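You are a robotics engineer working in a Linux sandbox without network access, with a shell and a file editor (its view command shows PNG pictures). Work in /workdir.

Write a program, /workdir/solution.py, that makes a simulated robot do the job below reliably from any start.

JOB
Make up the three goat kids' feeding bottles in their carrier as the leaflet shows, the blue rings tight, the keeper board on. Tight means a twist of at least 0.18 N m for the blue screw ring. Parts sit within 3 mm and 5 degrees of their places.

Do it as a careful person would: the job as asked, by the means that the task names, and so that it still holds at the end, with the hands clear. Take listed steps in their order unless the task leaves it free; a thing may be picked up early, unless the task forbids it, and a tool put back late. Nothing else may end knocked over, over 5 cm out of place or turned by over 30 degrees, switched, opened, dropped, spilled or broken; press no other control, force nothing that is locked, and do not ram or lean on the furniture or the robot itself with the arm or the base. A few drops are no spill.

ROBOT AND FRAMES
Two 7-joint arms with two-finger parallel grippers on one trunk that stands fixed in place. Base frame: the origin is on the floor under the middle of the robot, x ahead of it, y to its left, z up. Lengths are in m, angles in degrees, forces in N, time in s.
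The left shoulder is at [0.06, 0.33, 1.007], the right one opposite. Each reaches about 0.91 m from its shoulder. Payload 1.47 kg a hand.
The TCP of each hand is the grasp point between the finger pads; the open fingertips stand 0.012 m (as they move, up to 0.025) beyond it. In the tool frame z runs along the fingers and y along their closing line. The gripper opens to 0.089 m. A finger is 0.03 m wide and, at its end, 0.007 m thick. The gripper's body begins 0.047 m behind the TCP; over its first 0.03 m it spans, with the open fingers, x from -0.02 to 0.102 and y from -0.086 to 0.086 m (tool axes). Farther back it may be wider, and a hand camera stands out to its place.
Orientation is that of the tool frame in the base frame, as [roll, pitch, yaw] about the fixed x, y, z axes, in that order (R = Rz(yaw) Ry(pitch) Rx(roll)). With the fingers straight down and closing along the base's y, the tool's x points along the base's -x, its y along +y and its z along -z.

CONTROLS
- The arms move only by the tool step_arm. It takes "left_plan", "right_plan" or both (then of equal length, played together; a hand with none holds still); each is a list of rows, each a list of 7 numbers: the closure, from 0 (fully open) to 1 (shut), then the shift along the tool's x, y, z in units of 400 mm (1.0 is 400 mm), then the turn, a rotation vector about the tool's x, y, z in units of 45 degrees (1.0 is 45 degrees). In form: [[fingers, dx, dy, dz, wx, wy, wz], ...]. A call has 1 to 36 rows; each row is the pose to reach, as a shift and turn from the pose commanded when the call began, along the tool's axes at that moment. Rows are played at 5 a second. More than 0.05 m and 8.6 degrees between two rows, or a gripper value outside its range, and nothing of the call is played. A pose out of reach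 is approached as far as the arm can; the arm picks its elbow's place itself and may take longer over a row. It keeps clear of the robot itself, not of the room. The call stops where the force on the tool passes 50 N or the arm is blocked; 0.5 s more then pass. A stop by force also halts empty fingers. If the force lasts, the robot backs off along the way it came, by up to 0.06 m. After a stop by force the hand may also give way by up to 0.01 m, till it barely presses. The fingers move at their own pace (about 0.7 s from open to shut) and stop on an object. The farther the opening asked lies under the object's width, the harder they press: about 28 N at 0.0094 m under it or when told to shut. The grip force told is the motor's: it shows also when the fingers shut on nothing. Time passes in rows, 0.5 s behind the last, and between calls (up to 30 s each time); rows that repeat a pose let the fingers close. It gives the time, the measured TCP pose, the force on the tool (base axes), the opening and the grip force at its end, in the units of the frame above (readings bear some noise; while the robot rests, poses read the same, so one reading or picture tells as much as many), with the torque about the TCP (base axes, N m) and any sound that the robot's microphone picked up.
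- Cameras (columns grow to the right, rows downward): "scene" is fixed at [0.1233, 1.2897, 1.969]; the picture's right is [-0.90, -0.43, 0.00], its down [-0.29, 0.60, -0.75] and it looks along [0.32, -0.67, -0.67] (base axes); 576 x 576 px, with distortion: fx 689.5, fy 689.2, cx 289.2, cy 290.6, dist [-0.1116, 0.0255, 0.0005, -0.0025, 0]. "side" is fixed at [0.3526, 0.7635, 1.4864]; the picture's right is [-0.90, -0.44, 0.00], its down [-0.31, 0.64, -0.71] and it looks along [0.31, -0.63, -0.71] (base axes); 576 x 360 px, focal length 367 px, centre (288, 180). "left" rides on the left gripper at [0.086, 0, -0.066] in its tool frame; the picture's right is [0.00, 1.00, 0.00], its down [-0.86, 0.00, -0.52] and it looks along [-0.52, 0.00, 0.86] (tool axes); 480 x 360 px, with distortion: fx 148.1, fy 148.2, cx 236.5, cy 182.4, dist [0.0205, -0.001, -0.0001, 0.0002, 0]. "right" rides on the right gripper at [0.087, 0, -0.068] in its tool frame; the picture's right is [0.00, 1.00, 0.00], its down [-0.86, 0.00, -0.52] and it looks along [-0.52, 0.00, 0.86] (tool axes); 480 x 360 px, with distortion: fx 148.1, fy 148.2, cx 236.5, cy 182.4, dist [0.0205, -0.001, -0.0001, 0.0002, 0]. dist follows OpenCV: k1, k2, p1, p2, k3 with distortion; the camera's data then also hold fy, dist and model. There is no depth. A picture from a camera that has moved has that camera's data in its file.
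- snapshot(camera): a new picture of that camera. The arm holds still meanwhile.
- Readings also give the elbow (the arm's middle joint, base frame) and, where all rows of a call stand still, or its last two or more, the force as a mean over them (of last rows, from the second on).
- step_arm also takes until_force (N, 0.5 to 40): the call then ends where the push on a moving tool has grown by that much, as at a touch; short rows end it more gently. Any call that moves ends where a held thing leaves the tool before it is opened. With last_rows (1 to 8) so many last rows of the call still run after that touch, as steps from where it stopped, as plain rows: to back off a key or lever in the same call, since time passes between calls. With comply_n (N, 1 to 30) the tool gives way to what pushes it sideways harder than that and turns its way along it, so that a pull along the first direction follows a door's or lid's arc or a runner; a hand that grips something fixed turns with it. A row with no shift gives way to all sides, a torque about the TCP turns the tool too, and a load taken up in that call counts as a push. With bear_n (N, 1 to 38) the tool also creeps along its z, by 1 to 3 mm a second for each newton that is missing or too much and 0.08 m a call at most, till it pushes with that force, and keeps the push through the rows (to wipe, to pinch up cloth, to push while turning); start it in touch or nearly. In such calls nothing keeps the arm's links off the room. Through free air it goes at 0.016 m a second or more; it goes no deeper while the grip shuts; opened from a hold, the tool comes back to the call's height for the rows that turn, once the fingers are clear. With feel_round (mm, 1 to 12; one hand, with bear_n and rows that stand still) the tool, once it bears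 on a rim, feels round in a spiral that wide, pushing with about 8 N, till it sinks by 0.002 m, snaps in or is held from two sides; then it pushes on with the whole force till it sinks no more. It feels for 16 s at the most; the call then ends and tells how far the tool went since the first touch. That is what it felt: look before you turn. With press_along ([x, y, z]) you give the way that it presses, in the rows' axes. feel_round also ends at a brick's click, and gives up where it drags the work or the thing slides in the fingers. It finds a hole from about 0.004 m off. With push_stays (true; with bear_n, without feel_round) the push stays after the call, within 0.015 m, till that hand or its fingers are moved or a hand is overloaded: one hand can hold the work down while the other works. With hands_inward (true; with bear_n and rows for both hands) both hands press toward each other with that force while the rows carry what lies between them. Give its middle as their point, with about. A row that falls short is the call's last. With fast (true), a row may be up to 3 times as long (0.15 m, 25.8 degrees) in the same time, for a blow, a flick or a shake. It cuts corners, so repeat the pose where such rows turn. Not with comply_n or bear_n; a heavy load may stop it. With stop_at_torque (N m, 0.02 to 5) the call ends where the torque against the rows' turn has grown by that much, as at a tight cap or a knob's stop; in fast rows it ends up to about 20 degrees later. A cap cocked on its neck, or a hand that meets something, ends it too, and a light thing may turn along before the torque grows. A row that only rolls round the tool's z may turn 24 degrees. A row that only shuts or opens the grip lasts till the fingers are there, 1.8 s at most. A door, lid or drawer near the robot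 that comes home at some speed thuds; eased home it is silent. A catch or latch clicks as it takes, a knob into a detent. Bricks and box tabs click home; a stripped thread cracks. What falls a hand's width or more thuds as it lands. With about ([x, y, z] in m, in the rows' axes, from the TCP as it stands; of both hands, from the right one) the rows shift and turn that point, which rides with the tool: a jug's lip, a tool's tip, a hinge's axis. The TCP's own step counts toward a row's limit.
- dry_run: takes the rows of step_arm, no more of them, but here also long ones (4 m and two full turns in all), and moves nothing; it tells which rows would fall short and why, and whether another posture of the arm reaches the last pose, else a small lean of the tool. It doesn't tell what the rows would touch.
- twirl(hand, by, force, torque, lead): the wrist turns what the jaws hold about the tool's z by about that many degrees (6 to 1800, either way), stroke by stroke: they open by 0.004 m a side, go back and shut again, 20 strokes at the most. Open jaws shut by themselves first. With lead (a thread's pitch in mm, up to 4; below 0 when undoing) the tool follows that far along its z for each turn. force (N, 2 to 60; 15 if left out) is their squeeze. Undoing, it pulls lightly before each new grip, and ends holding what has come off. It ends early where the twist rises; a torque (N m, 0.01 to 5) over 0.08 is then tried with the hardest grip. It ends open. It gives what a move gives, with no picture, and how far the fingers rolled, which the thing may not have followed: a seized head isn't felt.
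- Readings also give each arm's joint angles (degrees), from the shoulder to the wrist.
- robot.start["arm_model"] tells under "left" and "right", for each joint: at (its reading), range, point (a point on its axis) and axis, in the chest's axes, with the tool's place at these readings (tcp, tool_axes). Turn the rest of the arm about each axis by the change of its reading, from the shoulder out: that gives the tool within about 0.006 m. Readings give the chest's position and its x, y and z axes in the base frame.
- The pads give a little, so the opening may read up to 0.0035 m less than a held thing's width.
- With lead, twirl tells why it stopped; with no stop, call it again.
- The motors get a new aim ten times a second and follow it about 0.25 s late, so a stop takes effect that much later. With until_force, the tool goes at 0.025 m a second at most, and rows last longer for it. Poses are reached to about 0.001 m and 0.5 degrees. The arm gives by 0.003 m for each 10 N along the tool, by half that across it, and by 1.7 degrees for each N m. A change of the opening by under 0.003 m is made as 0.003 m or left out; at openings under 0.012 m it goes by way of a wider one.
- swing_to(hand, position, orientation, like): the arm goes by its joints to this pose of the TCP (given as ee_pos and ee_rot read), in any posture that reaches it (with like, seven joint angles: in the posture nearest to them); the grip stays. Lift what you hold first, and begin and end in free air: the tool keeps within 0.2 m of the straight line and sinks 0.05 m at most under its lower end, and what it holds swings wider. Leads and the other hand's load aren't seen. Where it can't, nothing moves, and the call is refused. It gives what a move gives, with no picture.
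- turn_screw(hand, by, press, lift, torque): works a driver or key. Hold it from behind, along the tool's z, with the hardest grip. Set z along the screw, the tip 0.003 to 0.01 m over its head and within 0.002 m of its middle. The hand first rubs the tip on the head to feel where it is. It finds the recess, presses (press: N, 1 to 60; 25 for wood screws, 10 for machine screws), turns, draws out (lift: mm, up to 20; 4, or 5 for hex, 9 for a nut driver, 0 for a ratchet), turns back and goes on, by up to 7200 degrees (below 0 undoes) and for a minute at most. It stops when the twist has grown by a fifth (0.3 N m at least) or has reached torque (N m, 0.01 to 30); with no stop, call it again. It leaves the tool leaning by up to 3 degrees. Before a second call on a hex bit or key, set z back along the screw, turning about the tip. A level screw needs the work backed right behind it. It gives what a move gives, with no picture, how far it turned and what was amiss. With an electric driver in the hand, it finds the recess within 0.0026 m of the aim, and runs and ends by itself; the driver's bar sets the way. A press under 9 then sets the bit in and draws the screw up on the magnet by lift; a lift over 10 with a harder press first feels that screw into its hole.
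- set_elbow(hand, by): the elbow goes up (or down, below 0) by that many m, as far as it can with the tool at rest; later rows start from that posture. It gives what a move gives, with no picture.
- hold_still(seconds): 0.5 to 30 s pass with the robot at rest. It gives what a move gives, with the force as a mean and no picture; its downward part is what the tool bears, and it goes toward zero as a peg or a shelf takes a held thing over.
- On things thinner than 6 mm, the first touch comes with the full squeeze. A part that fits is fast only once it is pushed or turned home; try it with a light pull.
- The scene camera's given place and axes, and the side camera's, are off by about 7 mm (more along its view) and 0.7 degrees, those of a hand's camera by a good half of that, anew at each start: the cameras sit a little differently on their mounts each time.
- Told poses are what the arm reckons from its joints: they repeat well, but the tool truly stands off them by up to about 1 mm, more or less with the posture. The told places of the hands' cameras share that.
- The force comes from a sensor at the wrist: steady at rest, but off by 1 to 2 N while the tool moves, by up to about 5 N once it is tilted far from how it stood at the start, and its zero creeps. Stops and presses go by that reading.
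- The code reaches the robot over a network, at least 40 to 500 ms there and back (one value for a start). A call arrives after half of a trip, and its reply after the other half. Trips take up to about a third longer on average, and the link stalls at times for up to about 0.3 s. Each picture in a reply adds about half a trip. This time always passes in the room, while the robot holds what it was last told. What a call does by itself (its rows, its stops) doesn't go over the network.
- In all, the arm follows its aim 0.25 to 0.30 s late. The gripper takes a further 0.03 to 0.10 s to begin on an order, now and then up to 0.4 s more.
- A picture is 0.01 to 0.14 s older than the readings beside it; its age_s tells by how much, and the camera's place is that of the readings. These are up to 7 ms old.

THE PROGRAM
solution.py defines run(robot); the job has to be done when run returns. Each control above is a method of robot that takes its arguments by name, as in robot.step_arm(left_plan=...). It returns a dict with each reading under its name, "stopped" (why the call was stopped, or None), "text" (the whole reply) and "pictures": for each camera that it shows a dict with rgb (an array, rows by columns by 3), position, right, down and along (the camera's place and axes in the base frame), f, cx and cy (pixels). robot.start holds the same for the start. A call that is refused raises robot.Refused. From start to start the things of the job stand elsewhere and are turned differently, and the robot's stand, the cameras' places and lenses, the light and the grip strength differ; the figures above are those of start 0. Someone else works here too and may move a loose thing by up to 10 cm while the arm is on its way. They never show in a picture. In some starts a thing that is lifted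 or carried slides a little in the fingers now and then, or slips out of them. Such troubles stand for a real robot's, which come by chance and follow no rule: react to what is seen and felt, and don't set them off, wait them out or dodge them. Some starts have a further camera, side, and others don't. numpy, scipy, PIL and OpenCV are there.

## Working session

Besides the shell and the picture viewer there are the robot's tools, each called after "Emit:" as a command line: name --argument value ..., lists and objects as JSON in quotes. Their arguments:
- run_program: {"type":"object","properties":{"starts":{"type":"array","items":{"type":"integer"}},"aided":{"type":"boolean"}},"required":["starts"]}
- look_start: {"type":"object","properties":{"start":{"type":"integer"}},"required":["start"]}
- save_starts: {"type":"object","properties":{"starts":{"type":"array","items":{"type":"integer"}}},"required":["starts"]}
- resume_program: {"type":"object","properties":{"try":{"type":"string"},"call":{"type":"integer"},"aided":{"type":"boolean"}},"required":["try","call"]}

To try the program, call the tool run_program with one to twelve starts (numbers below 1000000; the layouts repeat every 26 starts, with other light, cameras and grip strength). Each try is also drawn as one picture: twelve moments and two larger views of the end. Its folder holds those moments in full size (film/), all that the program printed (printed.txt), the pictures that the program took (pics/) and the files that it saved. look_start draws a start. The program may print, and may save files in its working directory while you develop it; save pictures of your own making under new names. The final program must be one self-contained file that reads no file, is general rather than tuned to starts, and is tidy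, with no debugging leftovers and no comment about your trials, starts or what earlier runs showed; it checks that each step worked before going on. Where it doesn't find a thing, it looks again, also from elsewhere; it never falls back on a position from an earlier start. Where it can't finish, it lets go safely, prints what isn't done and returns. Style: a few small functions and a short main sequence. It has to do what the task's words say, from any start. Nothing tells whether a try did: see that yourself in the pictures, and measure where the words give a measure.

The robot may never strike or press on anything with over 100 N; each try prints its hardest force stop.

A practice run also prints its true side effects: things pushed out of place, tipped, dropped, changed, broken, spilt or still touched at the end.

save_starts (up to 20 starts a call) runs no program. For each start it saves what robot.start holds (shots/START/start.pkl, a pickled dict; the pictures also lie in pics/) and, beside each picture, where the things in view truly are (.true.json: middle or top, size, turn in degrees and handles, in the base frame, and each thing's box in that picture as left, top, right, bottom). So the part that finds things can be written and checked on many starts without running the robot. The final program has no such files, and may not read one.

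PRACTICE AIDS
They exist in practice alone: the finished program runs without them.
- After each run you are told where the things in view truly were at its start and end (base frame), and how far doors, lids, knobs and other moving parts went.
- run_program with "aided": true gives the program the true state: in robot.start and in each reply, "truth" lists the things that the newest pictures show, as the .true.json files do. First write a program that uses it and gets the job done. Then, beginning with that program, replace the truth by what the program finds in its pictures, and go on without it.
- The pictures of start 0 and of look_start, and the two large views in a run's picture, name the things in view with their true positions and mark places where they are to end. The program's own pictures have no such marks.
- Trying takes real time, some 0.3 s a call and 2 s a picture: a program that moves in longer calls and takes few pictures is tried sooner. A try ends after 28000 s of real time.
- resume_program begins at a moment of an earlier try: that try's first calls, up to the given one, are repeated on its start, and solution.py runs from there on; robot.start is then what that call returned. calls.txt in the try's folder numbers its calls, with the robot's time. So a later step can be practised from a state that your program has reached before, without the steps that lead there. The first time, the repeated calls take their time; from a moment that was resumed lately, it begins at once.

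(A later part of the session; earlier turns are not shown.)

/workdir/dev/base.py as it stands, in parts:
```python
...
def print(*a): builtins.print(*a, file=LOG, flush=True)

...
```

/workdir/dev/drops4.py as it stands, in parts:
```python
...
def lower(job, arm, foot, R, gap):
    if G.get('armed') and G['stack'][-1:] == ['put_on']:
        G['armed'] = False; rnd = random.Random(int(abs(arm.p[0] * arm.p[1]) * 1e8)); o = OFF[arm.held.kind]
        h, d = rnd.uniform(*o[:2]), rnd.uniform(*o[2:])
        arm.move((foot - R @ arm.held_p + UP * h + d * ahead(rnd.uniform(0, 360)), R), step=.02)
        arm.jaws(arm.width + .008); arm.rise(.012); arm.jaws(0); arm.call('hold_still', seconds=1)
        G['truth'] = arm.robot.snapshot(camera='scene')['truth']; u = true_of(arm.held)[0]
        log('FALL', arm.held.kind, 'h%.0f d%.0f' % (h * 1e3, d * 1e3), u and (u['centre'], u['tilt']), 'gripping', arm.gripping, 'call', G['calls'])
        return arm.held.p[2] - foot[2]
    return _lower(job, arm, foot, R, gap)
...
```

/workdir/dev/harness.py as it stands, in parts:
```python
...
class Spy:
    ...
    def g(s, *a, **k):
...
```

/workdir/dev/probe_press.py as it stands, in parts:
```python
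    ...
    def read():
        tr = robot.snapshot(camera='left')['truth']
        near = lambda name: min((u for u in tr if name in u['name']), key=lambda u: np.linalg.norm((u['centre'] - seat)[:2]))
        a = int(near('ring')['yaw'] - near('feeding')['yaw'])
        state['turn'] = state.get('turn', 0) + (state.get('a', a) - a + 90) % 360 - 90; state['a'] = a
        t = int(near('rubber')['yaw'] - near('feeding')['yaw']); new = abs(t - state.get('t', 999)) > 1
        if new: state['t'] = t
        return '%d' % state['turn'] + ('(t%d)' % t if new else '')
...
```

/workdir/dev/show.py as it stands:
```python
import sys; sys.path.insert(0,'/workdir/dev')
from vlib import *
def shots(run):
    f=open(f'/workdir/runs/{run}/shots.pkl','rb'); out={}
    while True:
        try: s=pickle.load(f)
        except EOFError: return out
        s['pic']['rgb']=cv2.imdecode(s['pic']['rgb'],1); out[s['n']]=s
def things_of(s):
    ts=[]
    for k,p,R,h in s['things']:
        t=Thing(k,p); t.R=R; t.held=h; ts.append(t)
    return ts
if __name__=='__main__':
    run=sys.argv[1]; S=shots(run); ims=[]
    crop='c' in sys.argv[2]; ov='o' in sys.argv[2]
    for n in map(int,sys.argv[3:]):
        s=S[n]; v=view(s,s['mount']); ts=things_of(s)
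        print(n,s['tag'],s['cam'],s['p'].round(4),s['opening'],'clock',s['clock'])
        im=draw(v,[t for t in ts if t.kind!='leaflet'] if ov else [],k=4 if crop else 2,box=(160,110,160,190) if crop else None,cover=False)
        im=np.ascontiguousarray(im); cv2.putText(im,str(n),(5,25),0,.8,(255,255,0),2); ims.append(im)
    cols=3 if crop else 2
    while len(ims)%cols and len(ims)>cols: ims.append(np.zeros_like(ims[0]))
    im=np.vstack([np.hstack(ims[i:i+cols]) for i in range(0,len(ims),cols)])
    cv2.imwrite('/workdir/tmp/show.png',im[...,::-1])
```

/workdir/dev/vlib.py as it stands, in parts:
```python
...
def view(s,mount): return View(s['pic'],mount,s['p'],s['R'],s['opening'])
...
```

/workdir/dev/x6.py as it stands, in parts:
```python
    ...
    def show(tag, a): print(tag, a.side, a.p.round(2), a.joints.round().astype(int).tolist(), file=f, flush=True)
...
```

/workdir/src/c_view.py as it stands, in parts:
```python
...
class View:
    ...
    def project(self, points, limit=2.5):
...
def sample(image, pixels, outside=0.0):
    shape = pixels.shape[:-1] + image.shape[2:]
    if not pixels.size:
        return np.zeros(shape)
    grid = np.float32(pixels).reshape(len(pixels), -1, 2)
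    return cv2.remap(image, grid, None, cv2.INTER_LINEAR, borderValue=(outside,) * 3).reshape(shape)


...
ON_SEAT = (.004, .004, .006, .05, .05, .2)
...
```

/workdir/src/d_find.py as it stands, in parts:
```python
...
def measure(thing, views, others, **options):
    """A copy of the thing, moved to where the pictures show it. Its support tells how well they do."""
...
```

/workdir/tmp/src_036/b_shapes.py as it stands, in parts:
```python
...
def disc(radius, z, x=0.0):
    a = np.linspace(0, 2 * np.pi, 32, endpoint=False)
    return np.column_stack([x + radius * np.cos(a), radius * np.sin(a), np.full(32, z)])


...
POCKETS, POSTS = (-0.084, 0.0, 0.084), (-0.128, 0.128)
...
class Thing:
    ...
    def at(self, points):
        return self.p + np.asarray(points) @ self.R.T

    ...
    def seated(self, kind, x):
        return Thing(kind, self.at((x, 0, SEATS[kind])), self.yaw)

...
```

Emit:
run_program --starts '[127,132,133,134,135,136]' --aided true

```text
start 127: the program ran to its end; ended at 282 s after 145 calls; force stops 0; side effects: none; picture: runs/057_start127/film.png
truly, at the start (base frame, m): wooden bottle carrier middle [0.707, 0.144, 0.807], turned -80.0 degrees; square feeding bottle middle [0.559, 0.391, 0.799], turned -101.0 degrees; yellow flow valve middle [0.57, 0.004, 0.751], turned -77.0 degrees; red rubber teat middle [0.685, -0.071, 0.764], turned -97.0 degrees; square feeding bottle middle [0.57, 0.523, 0.799], turned -60.0 degrees; yellow flow valve middle [0.547, -0.113, 0.751], turned -123.0 degrees; red rubber teat middle [0.692, -0.138, 0.764], turned -89.0 degrees; square feeding bottle middle [0.694, 0.409, 0.799], turned -83.0 degrees; yellow flow valve middle [0.618, -0.112, 0.751], turned -67.0 degrees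; red rubber teat middle [0.677, -0.251, 0.764], turned -96.0 degrees; dark keeper board middle [0.557, 0.188, 0.746], turned -93.0 degrees; blue screw ring middle [0.769, -0.088, 0.751], turned -4.0 degrees; blue screw ring middle [0.858, -0.164, 0.751], turned -14.0 degrees; blue screw ring middle [0.777, -0.161, 0.751], turned 26.0 degrees
truly, at the end (base frame, m): wooden bottle carrier middle [0.706, 0.144, 0.807], turned -80.0 degrees; square feeding bottle middle [0.692, 0.227, 0.814], turned -81.0 degrees; yellow flow valve middle [0.692, 0.226, 0.881], turned -50.0 degrees; red rubber teat middle [0.685, -0.071, 0.764], turned -97.0 degrees; square feeding bottle middle [0.719, 0.062, 0.814], turned -80.0 degrees; yellow flow valve middle [0.706, 0.143, 0.876], turned -100.0 degrees; red rubber teat middle [0.692, -0.138, 0.764], turned -89.0 degrees; square feeding bottle middle [0.706, 0.143, 0.814], turned -81.0 degrees; yellow flow valve middle [0.72, 0.062, 0.876], turned -50.0 degrees; red rubber teat middle [0.677, -0.251, 0.764], turned -96.0 degrees; dark keeper board middle [0.557, 0.188, 0.746], turned -93.0 degrees; blue screw ring middle [0.769, -0.088, 0.751], turned -4.0 degrees; blue screw ring middle [0.858, -0.164, 0.751], turned -14.0 degrees; blue screw ring middle [0.777, -0.161, 0.751], turned 26.0 degrees

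start 132: the program ran to its end; ended at 894 s after 408 calls; force stops 0; side effects: none; picture: runs/057_start132/film.png
truly, at the start (base frame, m): wooden bottle carrier middle [0.717, 0.18, 0.807], turned -90.0 degrees; square feeding bottle middle [0.625, 0.412, 0.799], turned -93.0 degrees; yellow flow valve middle [0.573, -0.028, 0.751], turned -105.0 degrees; red rubber teat middle [0.647, -0.029, 0.764], turned -117.0 degrees; square feeding bottle middle [0.606, 0.53, 0.799], turned -59.0 degrees; yellow flow valve middle [0.558, -0.113, 0.751], turned -87.0 degrees; red rubber teat middle [0.735, -0.141, 0.764], turned -120.0 degrees; square feeding bottle middle [0.74, 0.467, 0.799], turned -81.0 degrees; yellow flow valve middle [0.668, -0.096, 0.751], turned -92.0 degrees; red rubber teat middle [0.649, -0.231, 0.764], turned -76.0 degrees; dark keeper board middle [0.6, 0.196, 0.746], turned -94.0 degrees; blue screw ring middle [0.771, -0.039, 0.751], turned 25.0 degrees; blue screw ring middle [0.808, -0.112, 0.751], turned -25.0 degrees; blue screw ring middle [0.745, -0.251, 0.751], turned -7.0 degrees
truly, at the end (base frame, m): wooden bottle carrier middle [0.717, 0.18, 0.807], turned -90.0 degrees; square feeding bottle middle [0.625, 0.412, 0.799], turned -93.0 degrees; yellow flow valve middle [0.573, -0.028, 0.751], turned -105.0 degrees; red rubber teat middle [0.647, -0.029, 0.764], turned -117.0 degrees; square feeding bottle middle [0.717, 0.096, 0.814], turned -89.0 degrees; yellow flow valve middle [0.558, -0.113, 0.751], turned -87.0 degrees; red rubber teat middle [0.735, -0.141, 0.764], turned -120.0 degrees; square feeding bottle middle [0.741, 0.181, 0.818], turned -90.0 degrees; yellow flow valve middle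 [0.668, -0.096, 0.751], turned -92.0 degrees; red rubber teat middle [0.649, -0.231, 0.764], turned -76.0 degrees; dark keeper board middle [0.6, 0.196, 0.746], turned -94.0 degrees; blue screw ring middle [0.771, -0.039, 0.751], turned 25.0 degrees; blue screw ring middle [0.808, -0.112, 0.751], turned -25.0 degrees; blue screw ring middle [0.745, -0.251, 0.751], turned -7.0 degrees

start 133: the program ran to its end; ended at 301 s after 143 calls; force stops 0; side effects: none; picture: runs/057_start133/film.png
truly, at the start (base frame, m): wooden bottle carrier middle [0.729, 0.147, 0.807], turned -85.0 degrees; square feeding bottle middle [0.617, 0.328, 0.799], turned -79.0 degrees; yellow flow valve middle [0.556, -0.063, 0.751], turned -68.0 degrees; red rubber teat middle [0.649, -0.064, 0.764], turned -100.0 degrees; square feeding bottle middle [0.697, 0.531, 0.799], turned -89.0 degrees; yellow flow valve middle [0.567, -0.132, 0.751], turned -82.0 degrees; red rubber teat middle [0.745, -0.164, 0.764], turned -108.0 degrees; square feeding bottle middle [0.708, 0.397, 0.799], turned -98.0 degrees; yellow flow valve middle [0.621, -0.193, 0.751], turned -117.0 degrees; red rubber teat middle [0.683, -0.224, 0.764], turned -77.0 degrees; dark keeper board middle [0.586, 0.122, 0.746], turned -89.0 degrees; blue screw ring middle [0.745, -0.079, 0.751], turned 28.0 degrees; blue screw ring middle [0.832, -0.025, 0.751], turned 34.0 degrees; blue screw ring middle [0.88, -0.106, 0.751], turned 23.0 degrees
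truly, at the end (base frame, m): wooden bottle carrier middle [0.729, 0.147, 0.807], turned -85.0 degrees; square feeding bottle middle [0.737, 0.063, 0.814], turned -85.0 degrees; yellow flow valve middle [0.728, 0.147, 0.881], turned -46.0 degrees; red rubber teat middle [0.649, -0.064, 0.764], turned -100.0 degrees; square feeding bottle middle [0.721, 0.231, 0.814], turned -86.0 degrees; yellow flow valve middle [0.737, 0.063, 0.876], turned -64.0 degrees; red rubber teat middle [0.745, -0.164, 0.764], turned -108.0 degrees; square feeding bottle middle [0.729, 0.147, 0.814], turned -85.0 degrees; yellow flow valve middle [0.722, 0.231, 0.876], turned -84.0 degrees; red rubber teat middle [0.683, -0.224, 0.764], turned -77.0 degrees; dark keeper board middle [0.586, 0.122, 0.746], turned -89.0 degrees; blue screw ring middle [0.745, -0.079, 0.751], turned 28.0 degrees; blue screw ring middle [0.832, -0.025, 0.751], turned 34.0 degrees; blue screw ring middle [0.88, -0.106, 0.751], turned 23.0 degrees

start 134: the program ran to its end; ended at 296 s after 165 calls; force stops 0; side effects: none; picture: runs/057_start134/film.png
truly, at the start (base frame, m): wooden bottle carrier middle [0.725, 0.176, 0.807], turned -77.0 degrees; square feeding bottle middle [0.575, 0.397, 0.799], turned -63.0 degrees; yellow flow valve middle [0.662, -0.081, 0.751], turned -76.0 degrees; red rubber teat middle [0.716, -0.035, 0.764], turned -90.0 degrees; square feeding bottle middle [0.605, 0.524, 0.799], turned -97.0 degrees; yellow flow valve middle [0.564, -0.092, 0.751], turned -83.0 degrees; red rubber teat middle [0.706, -0.142, 0.764], turned -99.0 degrees; square feeding bottle middle [0.681, 0.415, 0.799], turned -85.0 degrees; yellow flow valve middle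 [0.584, -0.206, 0.751], turned -96.0 degrees; red rubber teat middle [0.657, -0.24, 0.764], turned -115.0 degrees; dark keeper board middle [0.576, 0.116, 0.746], turned -83.0 degrees; blue screw ring middle [0.779, -0.077, 0.751], turned 4.0 degrees; blue screw ring middle [0.87, -0.115, 0.751], turned -9.0 degrees; blue screw ring middle [0.767, -0.209, 0.751], turned -6.0 degrees
truly, at the end (base frame, m): wooden bottle carrier middle [0.725, 0.176, 0.807], turned -77.0 degrees; square feeding bottle middle [0.745, 0.094, 0.814], turned -76.0 degrees; yellow flow valve middle [0.744, 0.094, 0.881], turned -55.0 degrees; red rubber teat middle [0.716, -0.035, 0.764], turned -90.0 degrees; square feeding bottle middle [0.706, 0.258, 0.814], turned -78.0 degrees; yellow flow valve middle [0.706, 0.257, 0.881], turned -56.0 degrees; red rubber teat middle [0.706, -0.142, 0.764], turned -99.0 degrees; square feeding bottle middle [0.725, 0.176, 0.814], turned -78.0 degrees; yellow flow valve middle [0.725, 0.176, 0.876], turned -91.0 degrees; red rubber teat middle [0.657, -0.24, 0.764], turned -115.0 degrees; dark keeper board middle [0.576, 0.116, 0.746], turned -83.0 degrees; blue screw ring middle [0.779, -0.077, 0.751], turned 4.0 degrees; blue screw ring middle [0.87, -0.115, 0.751], turned -9.0 degrees; blue screw ring middle [0.767, -0.209, 0.751], turned -6.0 degrees

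start 135: the program ran to its end; ended at 251 s after 143 calls; force stops 0; side effects: none; picture: runs/057_start135/film.png
truly, at the start (base frame, m): wooden bottle carrier middle [0.71, 0.15, 0.807], turned -84.0 degrees; square feeding bottle middle [0.549, 0.409, 0.799], turned -82.0 degrees; yellow flow valve middle [0.644, -0.123, 0.751], turned -99.0 degrees; red rubber teat middle [0.556, -0.007, 0.764], turned -112.0 degrees; square feeding bottle middle [0.632, 0.501, 0.799], turned -76.0 degrees; yellow flow valve middle [0.593, -0.066, 0.751], turned -101.0 degrees; red rubber teat middle [0.654, -0.043, 0.764], turned -95.0 degrees; square feeding bottle middle [0.742, 0.449, 0.799], turned -51.0 degrees; yellow flow valve middle [0.567, -0.163, 0.751], turned -55.0 degrees; red rubber teat middle [0.742, -0.19, 0.764], turned -60.0 degrees; dark keeper board middle [0.574, 0.183, 0.746], turned -99.0 degrees; blue screw ring middle [0.739, -0.065, 0.751], turned -30.0 degrees; blue screw ring middle [0.845, -0.101, 0.751], turned 16.0 degrees; blue screw ring middle [0.892, -0.181, 0.751], turned -30.0 degrees
truly, at the end (base frame, m): wooden bottle carrier middle [0.71, 0.15, 0.807], turned -84.0 degrees; square feeding bottle middle [0.711, 0.15, 0.814], turned -83.0 degrees; yellow flow valve middle [0.719, 0.066, 0.881], turned -81.0 degrees; red rubber teat middle [0.556, -0.007, 0.764], turned -112.0 degrees; square feeding bottle middle [0.7, 0.234, 0.814], turned -84.0 degrees; yellow flow valve middle [0.711, 0.15, 0.876], turned -88.0 degrees; red rubber teat middle [0.654, -0.043, 0.764], turned -95.0 degrees; square feeding bottle middle [0.719, 0.067, 0.814], turned -83.0 degrees; yellow flow valve middle [0.7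, 0.234, 0.881], turned -17.0 degrees; red rubber teat middle [0.742, -0.19, 0.764], turned -60.0 degrees; dark keeper board middle [0.574, 0.183, 0.746], turned -99.0 degrees; blue screw ring middle [0.739, -0.065, 0.751], turned -30.0 degrees; blue screw ring middle [0.845, -0.101, 0.751], turned 16.0 degrees; blue screw ring middle [0.892, -0.181, 0.751], turned -30.0 degrees

start 136: the program ran to its end; ended at 553 s after 314 calls; force stops 0; side effects: none; picture: runs/057_start136/film.png
truly, at the start (base frame, m): wooden bottle carrier middle [0.691, 0.117, 0.807], turned -90.0 degrees; square feeding bottle middle [0.616, 0.381, 0.799], turned -53.0 degrees; yellow flow valve middle [0.596, -0.048, 0.751], turned -97.0 degrees; red rubber teat middle [0.664, -0.069, 0.764], turned -90.0 degrees; square feeding bottle middle [0.591, 0.489, 0.799], turned -87.0 degrees; yellow flow valve middle [0.554, -0.114, 0.751], turned -86.0 degrees; red rubber teat middle [0.663, -0.134, 0.764], turned -98.0 degrees; square feeding bottle middle [0.728, 0.442, 0.799], turned -108.0 degrees; yellow flow valve middle [0.571, -0.177, 0.751], turned -112.0 degrees; red rubber teat middle [0.676, -0.204, 0.764], turned -99.0 degrees; dark keeper board middle [0.58, 0.137, 0.746], turned -100.0 degrees; blue screw ring middle [0.785, 0.059, 0.751], turned -25.0 degrees; blue screw ring middle [0.755, -0.123, 0.751], turned 38.0 degrees; blue screw ring middle [0.864, -0.139, 0.751], turned -29.0 degrees
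truly, at the end (base frame, m): wooden bottle carrier middle [0.691, 0.118, 0.807], turned -90.0 degrees; square feeding bottle middle [0.691, 0.034, 0.814], turned -90.0 degrees; yellow flow valve middle [0.781, 0.42, 0.751], turned -55.0 degrees; red rubber teat middle [0.664, -0.069, 0.764], turned -90.0 degrees; square feeding bottle middle [0.833, 0.151, 0.766], turned -91.0 degrees; yellow flow valve middle [0.781, 0.52, 0.751], turned -30.0 degrees; red rubber teat middle [0.663, -0.134, 0.764], turned -98.0 degrees; square feeding bottle middle [0.692, 0.201, 0.814], turned -90.0 degrees; yellow flow valve middle [0.69, 0.034, 0.881], turned -105.0 degrees; red rubber teat middle [0.676, -0.204, 0.764], turned -99.0 degrees; dark keeper board middle [0.58, 0.137, 0.746], turned -100.0 degrees; blue screw ring middle [0.781, 0.32, 0.751], turned -13.0 degrees; blue screw ring middle [0.755, -0.123, 0.751], turned 38.0 degrees; blue screw ring middle [0.864, -0.139, 0.751], turned -29.0 degrees
```

```bash
cd /workdir; for d in runs/057*; do echo "== $d"; grep -E "FALL|sits|SEARCHED|TROUBLE|REJ|UNSEEN|take.*False|set_down|Error" $d/log.txt | sed -E 's/ q\[[^]]*\]//; s/ f \[[^]]*\]//; s/gripping //' | grep -v "sits bottle True" | cut -c1-130 | head -32; done
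```

```text
== runs/057_start127
 131.1 FALL bottle h49 d3 ([0.706, 0.143, 0.814], 0) False call 56
 207.5 FALL valve h15 d3 ([0.72, 0.062, 0.876], 0) False call 97
 211.0   sits valve True [-1.0 0.9 -0.6] tilt 0.2 s1.00 ([0.72, 0.062, 0.876], 0)
 240.9 FALL valve h12 d4 ([0.706, 0.143, 0.876], 0) False call 119
 244.4   sits valve True [-0.3 -0.6 -1.4] tilt 0.3 s1.00 ([0.706, 0.143, 0.876], 0)
 273.2 FALL valve h15 d5 ([0.692, 0.226, 0.881], 43) False call 140
 276.5   sits valve True [-2.6 -0.6 -0.2] tilt 0.8 s0.66 ([0.692, 0.226, 0.881], 43)
== runs/057_start132
 122.7 FALL bottle h55 d4 ([0.741, 0.181, 0.818], 66) False call 59
 125.7   sits bottle False [-4.0 -0.9 -7.4] tilt 1.0 s0.55 ([0.741, 0.181, 0.818], 66)
 252.5 TROUBLE in search a bottle is lost call 126
 278.0   UNSEEN #45 bottle e[-26.7 0.1 -4.0] tilt66/0 y0.1 s0.95/427
 280.4   UNSEEN #46 bottle e[-26.7 0.1 -4.0] tilt66/0 y0.1 s0.95/427
 407.5 TROUBLE in search a bottle is lost call 196
 431.0   UNSEEN #74 bottle e[-26.7 0.1 -4.0] tilt66/0 y0.1 s0.95/427
 433.1   UNSEEN #75 bottle e[-26.7 0.1 -4.0] tilt66/0 y0.1 s0.95/427
 562.2 TROUBLE in search a bottle is lost call 266
 587.8   UNSEEN #103 bottle e[-26.7 0.1 -4.0] tilt66/0 y0.1 s0.95/427
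 590.0   UNSEEN #104 bottle e[-26.7 0.1 -4.0] tilt66/0 y0.1 s0.95/427
 719.7 TROUBLE in search a bottle is lost call 336
 745.6   UNSEEN #132 bottle e[-26.7 0.1 -4.0] tilt66/0 y0.1 s0.95/427
 747.9   UNSEEN #133 bottle e[-26.7 0.1 -4.0] tilt66/0 y0.1 s0.95/427
 879.2 TROUBLE in search a bottle is lost call 406
 879.2 TROUBLE gave up a bottle is lost
== runs/057_start133
 138.2 FALL bottle h50 d6 ([0.729, 0.147, 0.814], 0) False call 56
 220.4 FALL valve h14 d2 ([0.737, 0.063, 0.876], 0) False call 96
 224.3   sits valve True [-0.4 0.5 -1.9] tilt 0.7 s1.00 ([0.737, 0.063, 0.876], 0)
 257.1 FALL valve h13 d4 ([0.728, 0.147, 0.881], 24) False call 118
 260.9   sits valve True [-2.2 1.3 4.2] tilt 1.6 s0.99 ([0.728, 0.147, 0.881], 24)
 291.6 FALL valve h10 d3 ([0.722, 0.231, 0.876], 0) False call 138
 295.3   sits valve True [-0.1 -0.0 -1.7] tilt 0.5 s1.00 ([0.722, 0.231, 0.876], 0)
== runs/057_start134
 118.0 FALL bottle h52 d7 ([0.725, 0.176, 0.814], 0) False call 55
 185.3 FALL valve h16 d4 ([0.744, 0.094, 0.881], 52) False call 95
 188.3   sits valve True [-2.5 0.7 1.8] tilt 0.3 s0.68 ([0.744, 0.094, 0.881], 52)
 196.6 take #27 left False valve [ 0.638 -0.285  0.74 ] h-45 l15 open 0.0279
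 229.2 set_down right [ 0.618 -0.161  0.824]
 257.9 FALL valve h14 d3 ([0.725, 0.176, 0.876], 0) False call 138
 261.1   sits valve True [-0.8 0.3 -2.1] tilt 0.4 s1.00 ([0.725, 0.176, 0.876], 0)
 288.3 FALL valve h12 d4 ([0.706, 0.257, 0.881], 21) False call 160
 291.1   sits valve True [-2.2 -1.3 -4.5] tilt 1.8 s0.91 ([0.706, 0.257, 0.881], 21)
== runs/057_start135
 121.8 FALL bottle h48 d4 ([0.711, 0.15, 0.814], 0) False call 60
 191.2 FALL valve h12 d6 ([0.719, 0.066, 0.881], 28) False call 100
 194.1   sits valve True [-2.3 -0.9 -0.6] tilt 1.0 s0.82 ([0.719, 0.066, 0.881], 28)
 215.9 FALL valve h10 d5 ([0.711, 0.15, 0.876], 0) False call 119
 218.6   sits valve True [-0.1 -0.0 -1.5] tilt 0.3 s1.00 ([0.711, 0.15, 0.876], 0)
 243.9 FALL valve h12 d5 ([0.7, 0.234, 0.881], 41) False call 138
 246.6   sits valve True [-3.6 0.3 3.6] tilt 0.7 s1.00 ([0.7, 0.234, 0.881], 41)
== runs/057_start136
  58.6 take #11 left False ring [0.808 0.117 0.74 ] h-11 l20 open 0.0567
  87.3 set_down left [0.777 0.32  0.821]
 160.7 FALL bottle h55 d5 ([0.691, 0.117, 0.814], 0) False call 82
 229.4 FALL valve h9 d4 ([0.691, 0.034, 0.881], 32) False call 121
 232.2   sits valve True [-2.2 1.4 4.5] tilt 1.2 s1.00 ([0.691, 0.034, 0.881], 32)
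 257.6 FALL valve h13 d5 ([0.692, 0.117, 0.881], 31) False call 143
 260.5   sits valve False [-2.2 0.5 -10.5] tilt 3.6 s0.90 ([0.692, 0.117, 0.881], 31)
 292.3   SEARCHED valve e[-0.8 0.4 -0.6] tilt31/29 s0.93/247
 292.3 TROUBLE in fit_part a valve did not stay in its place call 166
 337.6 set_down left [0.674 0.361 0.813]
 370.3   SEARCHED valve e[-0.5 -0.2 0.4] tilt0/0 s0.93/247
 402.1 TROUBLE in aim the place for a valve could not be seen call 224
 419.7 set_down left [0.779 0.42  0.825]
 446.8 TROUBLE in aim the place for a valve could not be seen call 251
 463.3 set_down left [0.777 0.519 0.824]
 487.2 TROUBLE in aim the place for a valve could not be seen call 276
 506.2 set_down left [0.78  0.52  0.824]
 530.1 TROUBLE in aim the place for a valve could not be seen call 303
 530.1 TROUBLE gave up the place for a valve could not be seen
 549.0 set_down left [0.779 0.52  0.824]
```

```bash
cd /workdir; sed -E 's/ q\[[^]]*\]//' runs/057_start136/log.txt | awk '$1>285 && $1<375' | cut -c1-220; python3 - <<'EOF'
import sys; sys.path.insert(0,'/workdir/dev')
from show import *
S=shots('057_start136')
print([(n,s['tag'].split('/')[-1]) for n,s in S.items() if 290<s['clock']<345])
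EOF
```

```text
 292.3   SEARCHED valve e[-0.8 0.4 -0.6] tilt31/29 s0.93/247
 292.3 TROUBLE in fit_part a valve did not stay in its place call 166
 319.1 take #45 left True valve [0.694 0.115 0.887] h-22 l10 open 0.0349
 322.9    SLIP? #46 valve e[-3.2 0.7 -2.6] tilt11/2 s0.93/247 open 0.0344
 326.5    SLIP? #47 valve e[-6.4 0.1 -1.9] tilt12/3 s0.93/247 open 0.0344
 334.5   lower valve short 2.3 lat [0.2 0.7] f [0.6 0.4 0.1] stop True call 184 
 337.6 set_down left [0.674 0.361 0.813]
 370.3   SEARCHED valve e[-0.5 -0.2 0.4] tilt0/0 s0.93/247
[(43, 'tour'), (44, 'try_to_take'), (45, 'try_to_take'), (46, 'set_down'), (47, 'set_down'), (48, 'tour'), (49, 'tour')]
```

```bash
cd /workdir; python3 dev/show.py 057_start136 o 44 45 46 47; python3 -c "
import cv2; im=cv2.imread('/workdir/tmp/show.png'); cv2.imwrite('/workdir/tmp/show.png',cv2.resize(im,None,fx=.75,fy=.75,interpolation=cv2.INTER_AREA))"; sed -n 170,182p runs/057_start136/calls.txt | cut -c1-200
```

```text
44 fit_part/fetch/try_to_take left [0.6938 0.1163 0.9436] 0.0487 clock 309.4
45 fit_part/fetch/try_to_take left [0.6907 0.1171 0.8933] 0.0487 clock 312.7
46 fit_part/fetch/set_down left [0.61   0.3608 0.8356] 0.0344 clock 322.9
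47 fit_part/fetch/set_down left [0.6728 0.3603 0.8346] 0.0344 clock 326.5
170 309.6 s snapshot
171 311.0 s step_arm
172 312.7 s step_arm
173 312.9 s snapshot
174 314.3 s step_arm
175 315.5 s step_arm
176 316.6 s step_arm
177 318.0 s step_arm
178 319.1 s step_arm
179 322.9 s step_arm
180 323.1 s snapshot
181 326.5 s step_arm
182 326.7 s snapshot
```

View /workdir/tmp/show.png

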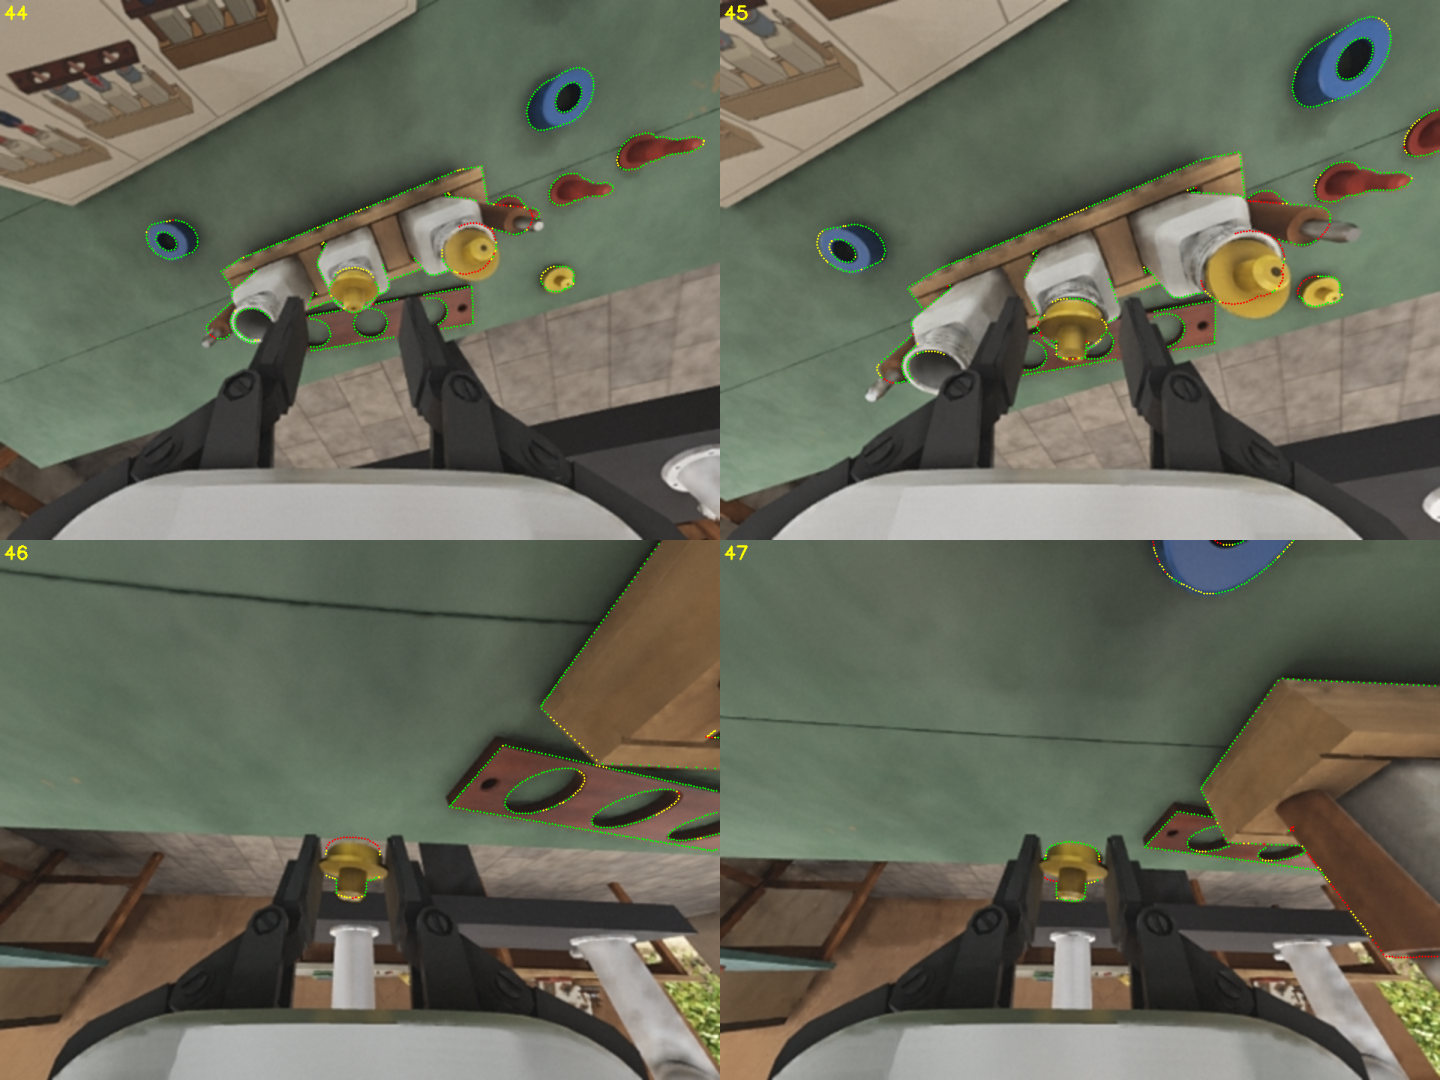

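```bash
cd /workdir; grep -h -B1 "DROP" runs/0{16,17,18,19,20,21,22,26,27,28,29,30,31,33,56}*/log.txt 2>/dev/null | grep -E "left the tool|DROP" | sed -E "s/'size.*//; s/\(left hand\).*//; s/\{'name': '[a-z ]*', //" | cut -c1-140 | paste - - | sed -E 's/ +/ /g' | cut -c1-200 | head -40
```

```text
 274.7 TEXT 157 fit_part/put_on/aim stopped in row 7 	 274.7 DROP left [0.6268, 0.0203, 0.9465] 0.0 valve 'centre': [0.642, -0.07, 0.751], 
 84.9 TEXT 49 fit_part/fetch/try_to_take stopped in row 2 	 84.9 DROP left [0.7379, 0.4677, 0.8887] 0.0 bottle 'centre': [0.735, 0.469, 0.799], 
 226.6 TEXT 125 fit_part/put_on/aim stopped in row 12 	 226.6 DROP left [0.6358, 0.0481, 0.9469] 0.0 valve 'centre': [0.677, -0.045, 0.757], 
 57.0 TEXT 29 fit_part/put_on/aim stopped in row 11 	 57.0 DROP left [0.6331, 0.1335, 1.0236] 0.0 bottle 'centre': [0.713, 0.391, 0.799], 
 256.5 TEXT 158 fit_part/put_on/aim stopped in row 5 	 256.5 DROP left [0.6389, -0.2278, 0.9472] 0.0 valve 'centre': [0.533, -0.265, 0.752], 
 204.4 TEXT 107 fit_part/put_on/aim stopped in row 5 	 204.4 DROP left [0.5529, -0.0763, 0.9464] 0.0 valve 'centre': [0.535, -0.163, 0.751], 
 100.4 TEXT 49 fit_part/fetch/try_to_take stopped in row 2 	 100.4 DROP left [0.6926, 0.4095, 0.8891] 0.0 bottle 'centre': [0.693, 0.414, 0.799], 
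 947.5 TEXT 489 fit_part/put_on/aim stopped in row 4 	 947.5 DROP left [0.5717, 0.1242, 0.9087] 0.0 board 'centre': [0.579, 0.126, 0.746], 
 80.1 TEXT 31 fit_part/put_on/aim stopped in row 7 	 80.1 DROP left [0.6425, 0.2585, 1.0233] 0.0 bottle 'centre': [0.708, 0.397, 0.799], 
 226.6 TEXT 122 fit_part/put_on/aim stopped in row 6 	 226.6 DROP left [0.6192, -0.0091, 0.9475] 0.0 valve 'centre': [0.62, -0.088, 0.751], 
 130.4 TEXT 65 fit_part/put_on/aim stopped in row 9 	 130.4 DROP left [0.611, 0.3399, 1.0242] 0.0 bottle 'centre': [0.761, 0.443, 0.799], 
 113.1 TEXT 52 fit_part/put_on/aim stopped in row 5 	 113.1 DROP left [0.6142, 0.3321, 1.0234] 0.0 bottle 'centre': [0.559, 0.41, 0.766], 
 227.6 TEXT 96 fit_part/put_on/lower stopped in row 5 	 227.6 DROP left [0.717, 0.0612, 0.9144] 0.0 valve 'centre': [0.72, 0.06, 0.88], 
 115.4 TEXT 46 fit_part/put_on/aim stopped in row 8 	 115.4 DROP left [0.7205, 0.2325, 1.023] 0.0 bottle 'centre': [0.772, 0.362, 0.766], 
 252.9 TEXT 107 fit_part/fetch/set_down/lower stopped in row 1 	 252.9 DROP left [0.6123, 0.4473, 0.8431] 0.0 bottle 'centre': [0.663, 0.458, 0.766], 
```

```bash
cd /workdir; cat > dev/t35.py <<'EOF'
import sys; sys.path.insert(0,'/workdir/dev')
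from show import *
ims=[]
for r in sorted(glob.glob('runs/057*')):
    S=shots(r.split('/')[-1])
    for n,s in S.items():
        if s['tag']!='fit_part/sits' or s['opening']>.022: continue
        v=view(s,s['mount']); u=min([u for u in s['truth'] if 'valve' in u['name']],key=lambda u:np.linalg.norm(u['centre']-s['p']))
        x,y=np.int32(v.project(np.array([u['centre']]))[0]); im=cv2.resize(v.picture['rgb'][y-30:y+30,x-30:x+30],None,fx=4,fy=4,interpolation=cv2.INTER_CUBIC)
        cv2.putText(im,'%d'%u['tilt'],(5,20),0,.6,(255,0,0),2); ims.append(im)
while len(ims)%7: ims.append(ims[0]*0)
cv2.imwrite('tmp/show.png',np.vstack([np.hstack(ims[i:i+7]) for i in range(0,len(ims),7)])[...,::-1])
EOF
python3 dev/t35.py
```

```text
(no output)
```

View /workdir/tmp/show.png

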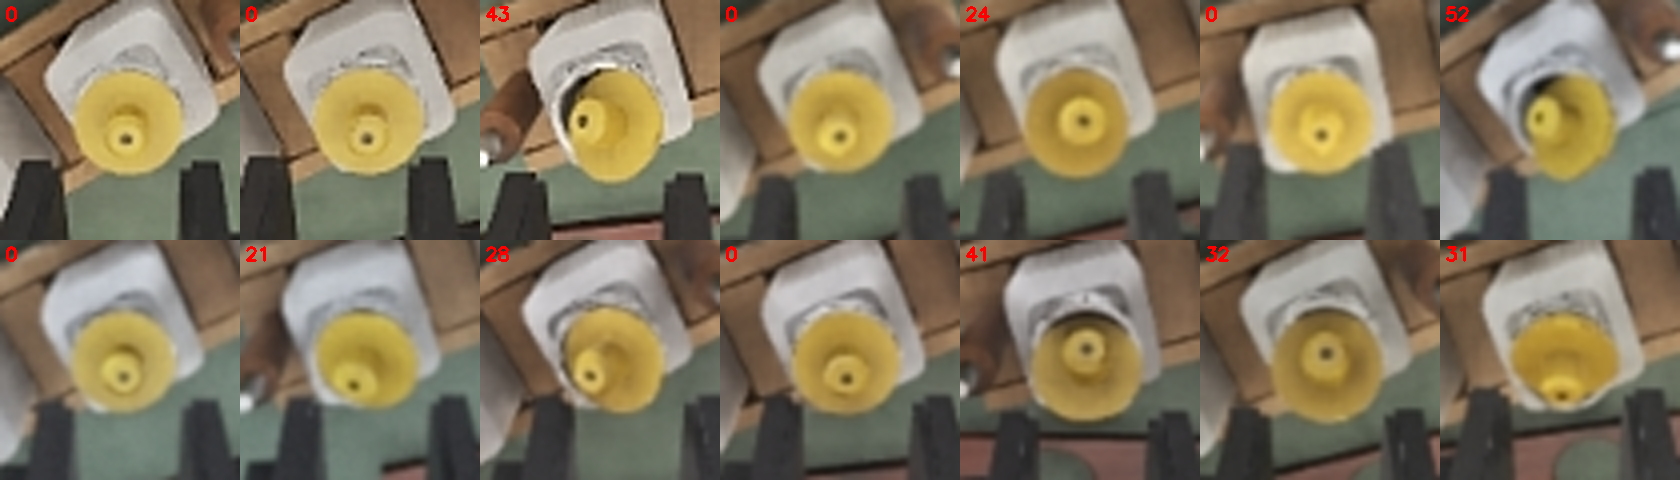

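```bash
cd /workdir; cat > dev/t36.py <<'EOF'
import sys; sys.path.insert(0,'/workdir/dev')
from show import *
def bore_offset(view, valve):
    spots = valve.at([(x, y, .0225) for x, y in product(np.arange(-.006, .0061, .0005), repeat=2)])
    darkest = spots[sample(view.rgb[..., 0], view.project(spots)).argmin()]
    return np.linalg.norm(darkest - spots.mean(0))
good,bad=[],[]
for r in sorted(glob.glob('runs/0*')):
    if not r[5:8] in ('026','028','029','030','033','034','056','057'): continue
    try: S=shots(r.split('/')[-1])
    except Exception: continue
    for n,s in S.items():
        if not s['tag'].endswith('sits') or not .02<s['opening']<.022: continue
        v=view(s,s['mount']); us=[u for u in s['truth'] if 'valve' in u['name'] and np.linalg.norm((u['centre']-s['p'])[:2])<.02]
        if not us: continue
        u=us[0]; ts=things_of(s); car=next(t for t in ts if t.kind=='carrier')
        seat=min((car.seated('valve',x) for x in POCKETS),key=lambda t:np.linalg.norm(t.p-s['p']))
        others=[t for t in ts if not(t.kind=='bottle' and np.linalg.norm((t.p-seat.p)[:2])<.01)]
        part=measure(seat,[v],others,freedom=ON_SEAT)
        (good if u['tilt']<3 else bad).append((round(1000*bore_offset(v,part),1),u['tilt'],r[5:],n))
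print(len(good),np.percentile([g[0] for g in good],[50,90,99,100])); print(sorted(good)[-4:]); print(sorted(bad))
EOF
python3 dev/t36.py
```

```text
147 [0.5   0.7   0.862 8.5  ]
[(np.float64(0.7), 0, '056_start123', 25), (np.float64(0.7), 0, '056_start130', 33), (np.float64(1.0), 0, '028_start54', 25), (np.float64(8.5), 0, '057_start134', 34)]
[(np.float64(1.1), 41, '057_start135', 33), (np.float64(4.9), 21, '057_start134', 38), (np.float64(6.0), 24, '057_start133', 29), (np.float64(6.7), 27, '056_start127', 25), (np.float64(6.7), 32, '057_start136', 30), (np.float64(6.9), 31, '057_start136', 34), (np.float64(8.1), 28, '057_start135', 25), (np.float64(8.5), 43, '057_start127', 33), (np.float64(8.5), 52, '057_start134', 25)]
```

```bash
cd /workdir; python3 - <<'EOF'
s=open('dev/t36.py').read()
a=s.index('def bore_offset'); b=s.index('good,bad')
s=s[:a]+'''def bore_offset(view, valve):
    bore, stem = (sample(view.rgb[..., 0], view.project(valve.at(disc(r, .0225)))) for r in (R1, R2))
    return F(bore, stem)/1000
R1,R2=map(float,sys.argv[1:3]); F=eval('lambda b,s:'+sys.argv[3])
'''+s[b:].replace('round(1000*bore_offset(v,part),1)','round(float(1000*bore_offset(v,part)),2)').replace('print(sorted(bad))','print([b[:2] for b in sorted(bad)])')
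open('dev/t37.py','w').write(s)
EOF
python3 dev/t37.py .0005 .0045 'b.min()/s.min()'; python3 dev/t37.py .0005 .004 'b.mean()/s.mean()'
```

```text
147 [0.66 0.74 0.8  0.82]
[(0.8, 0, '026_start49', 40), (0.8, 0, '056_start124', 25), (0.8, 0, '057_start134', 34), (0.82, 0, '034_start19', 110)]
[(0.95, 41), (1.0, 52), (1.02, 28), (1.05, 43), (1.08, 27), (1.1, 32), (1.14, 31), (1.23, 24), (1.33, 21)]
147 [0.66   0.73   0.7854 0.79  ]
[(0.78, 0, '056_start124', 25), (0.78, 0, '056_start124', 29), (0.79, 0, '056_start124', 33), (0.79, 0, '057_start134', 34)]
[(0.87, 41), (0.95, 28), (0.96, 52), (0.98, 43), (1.01, 32), (1.04, 27), (1.04, 31), (1.08, 24), (1.11, 21)]
```

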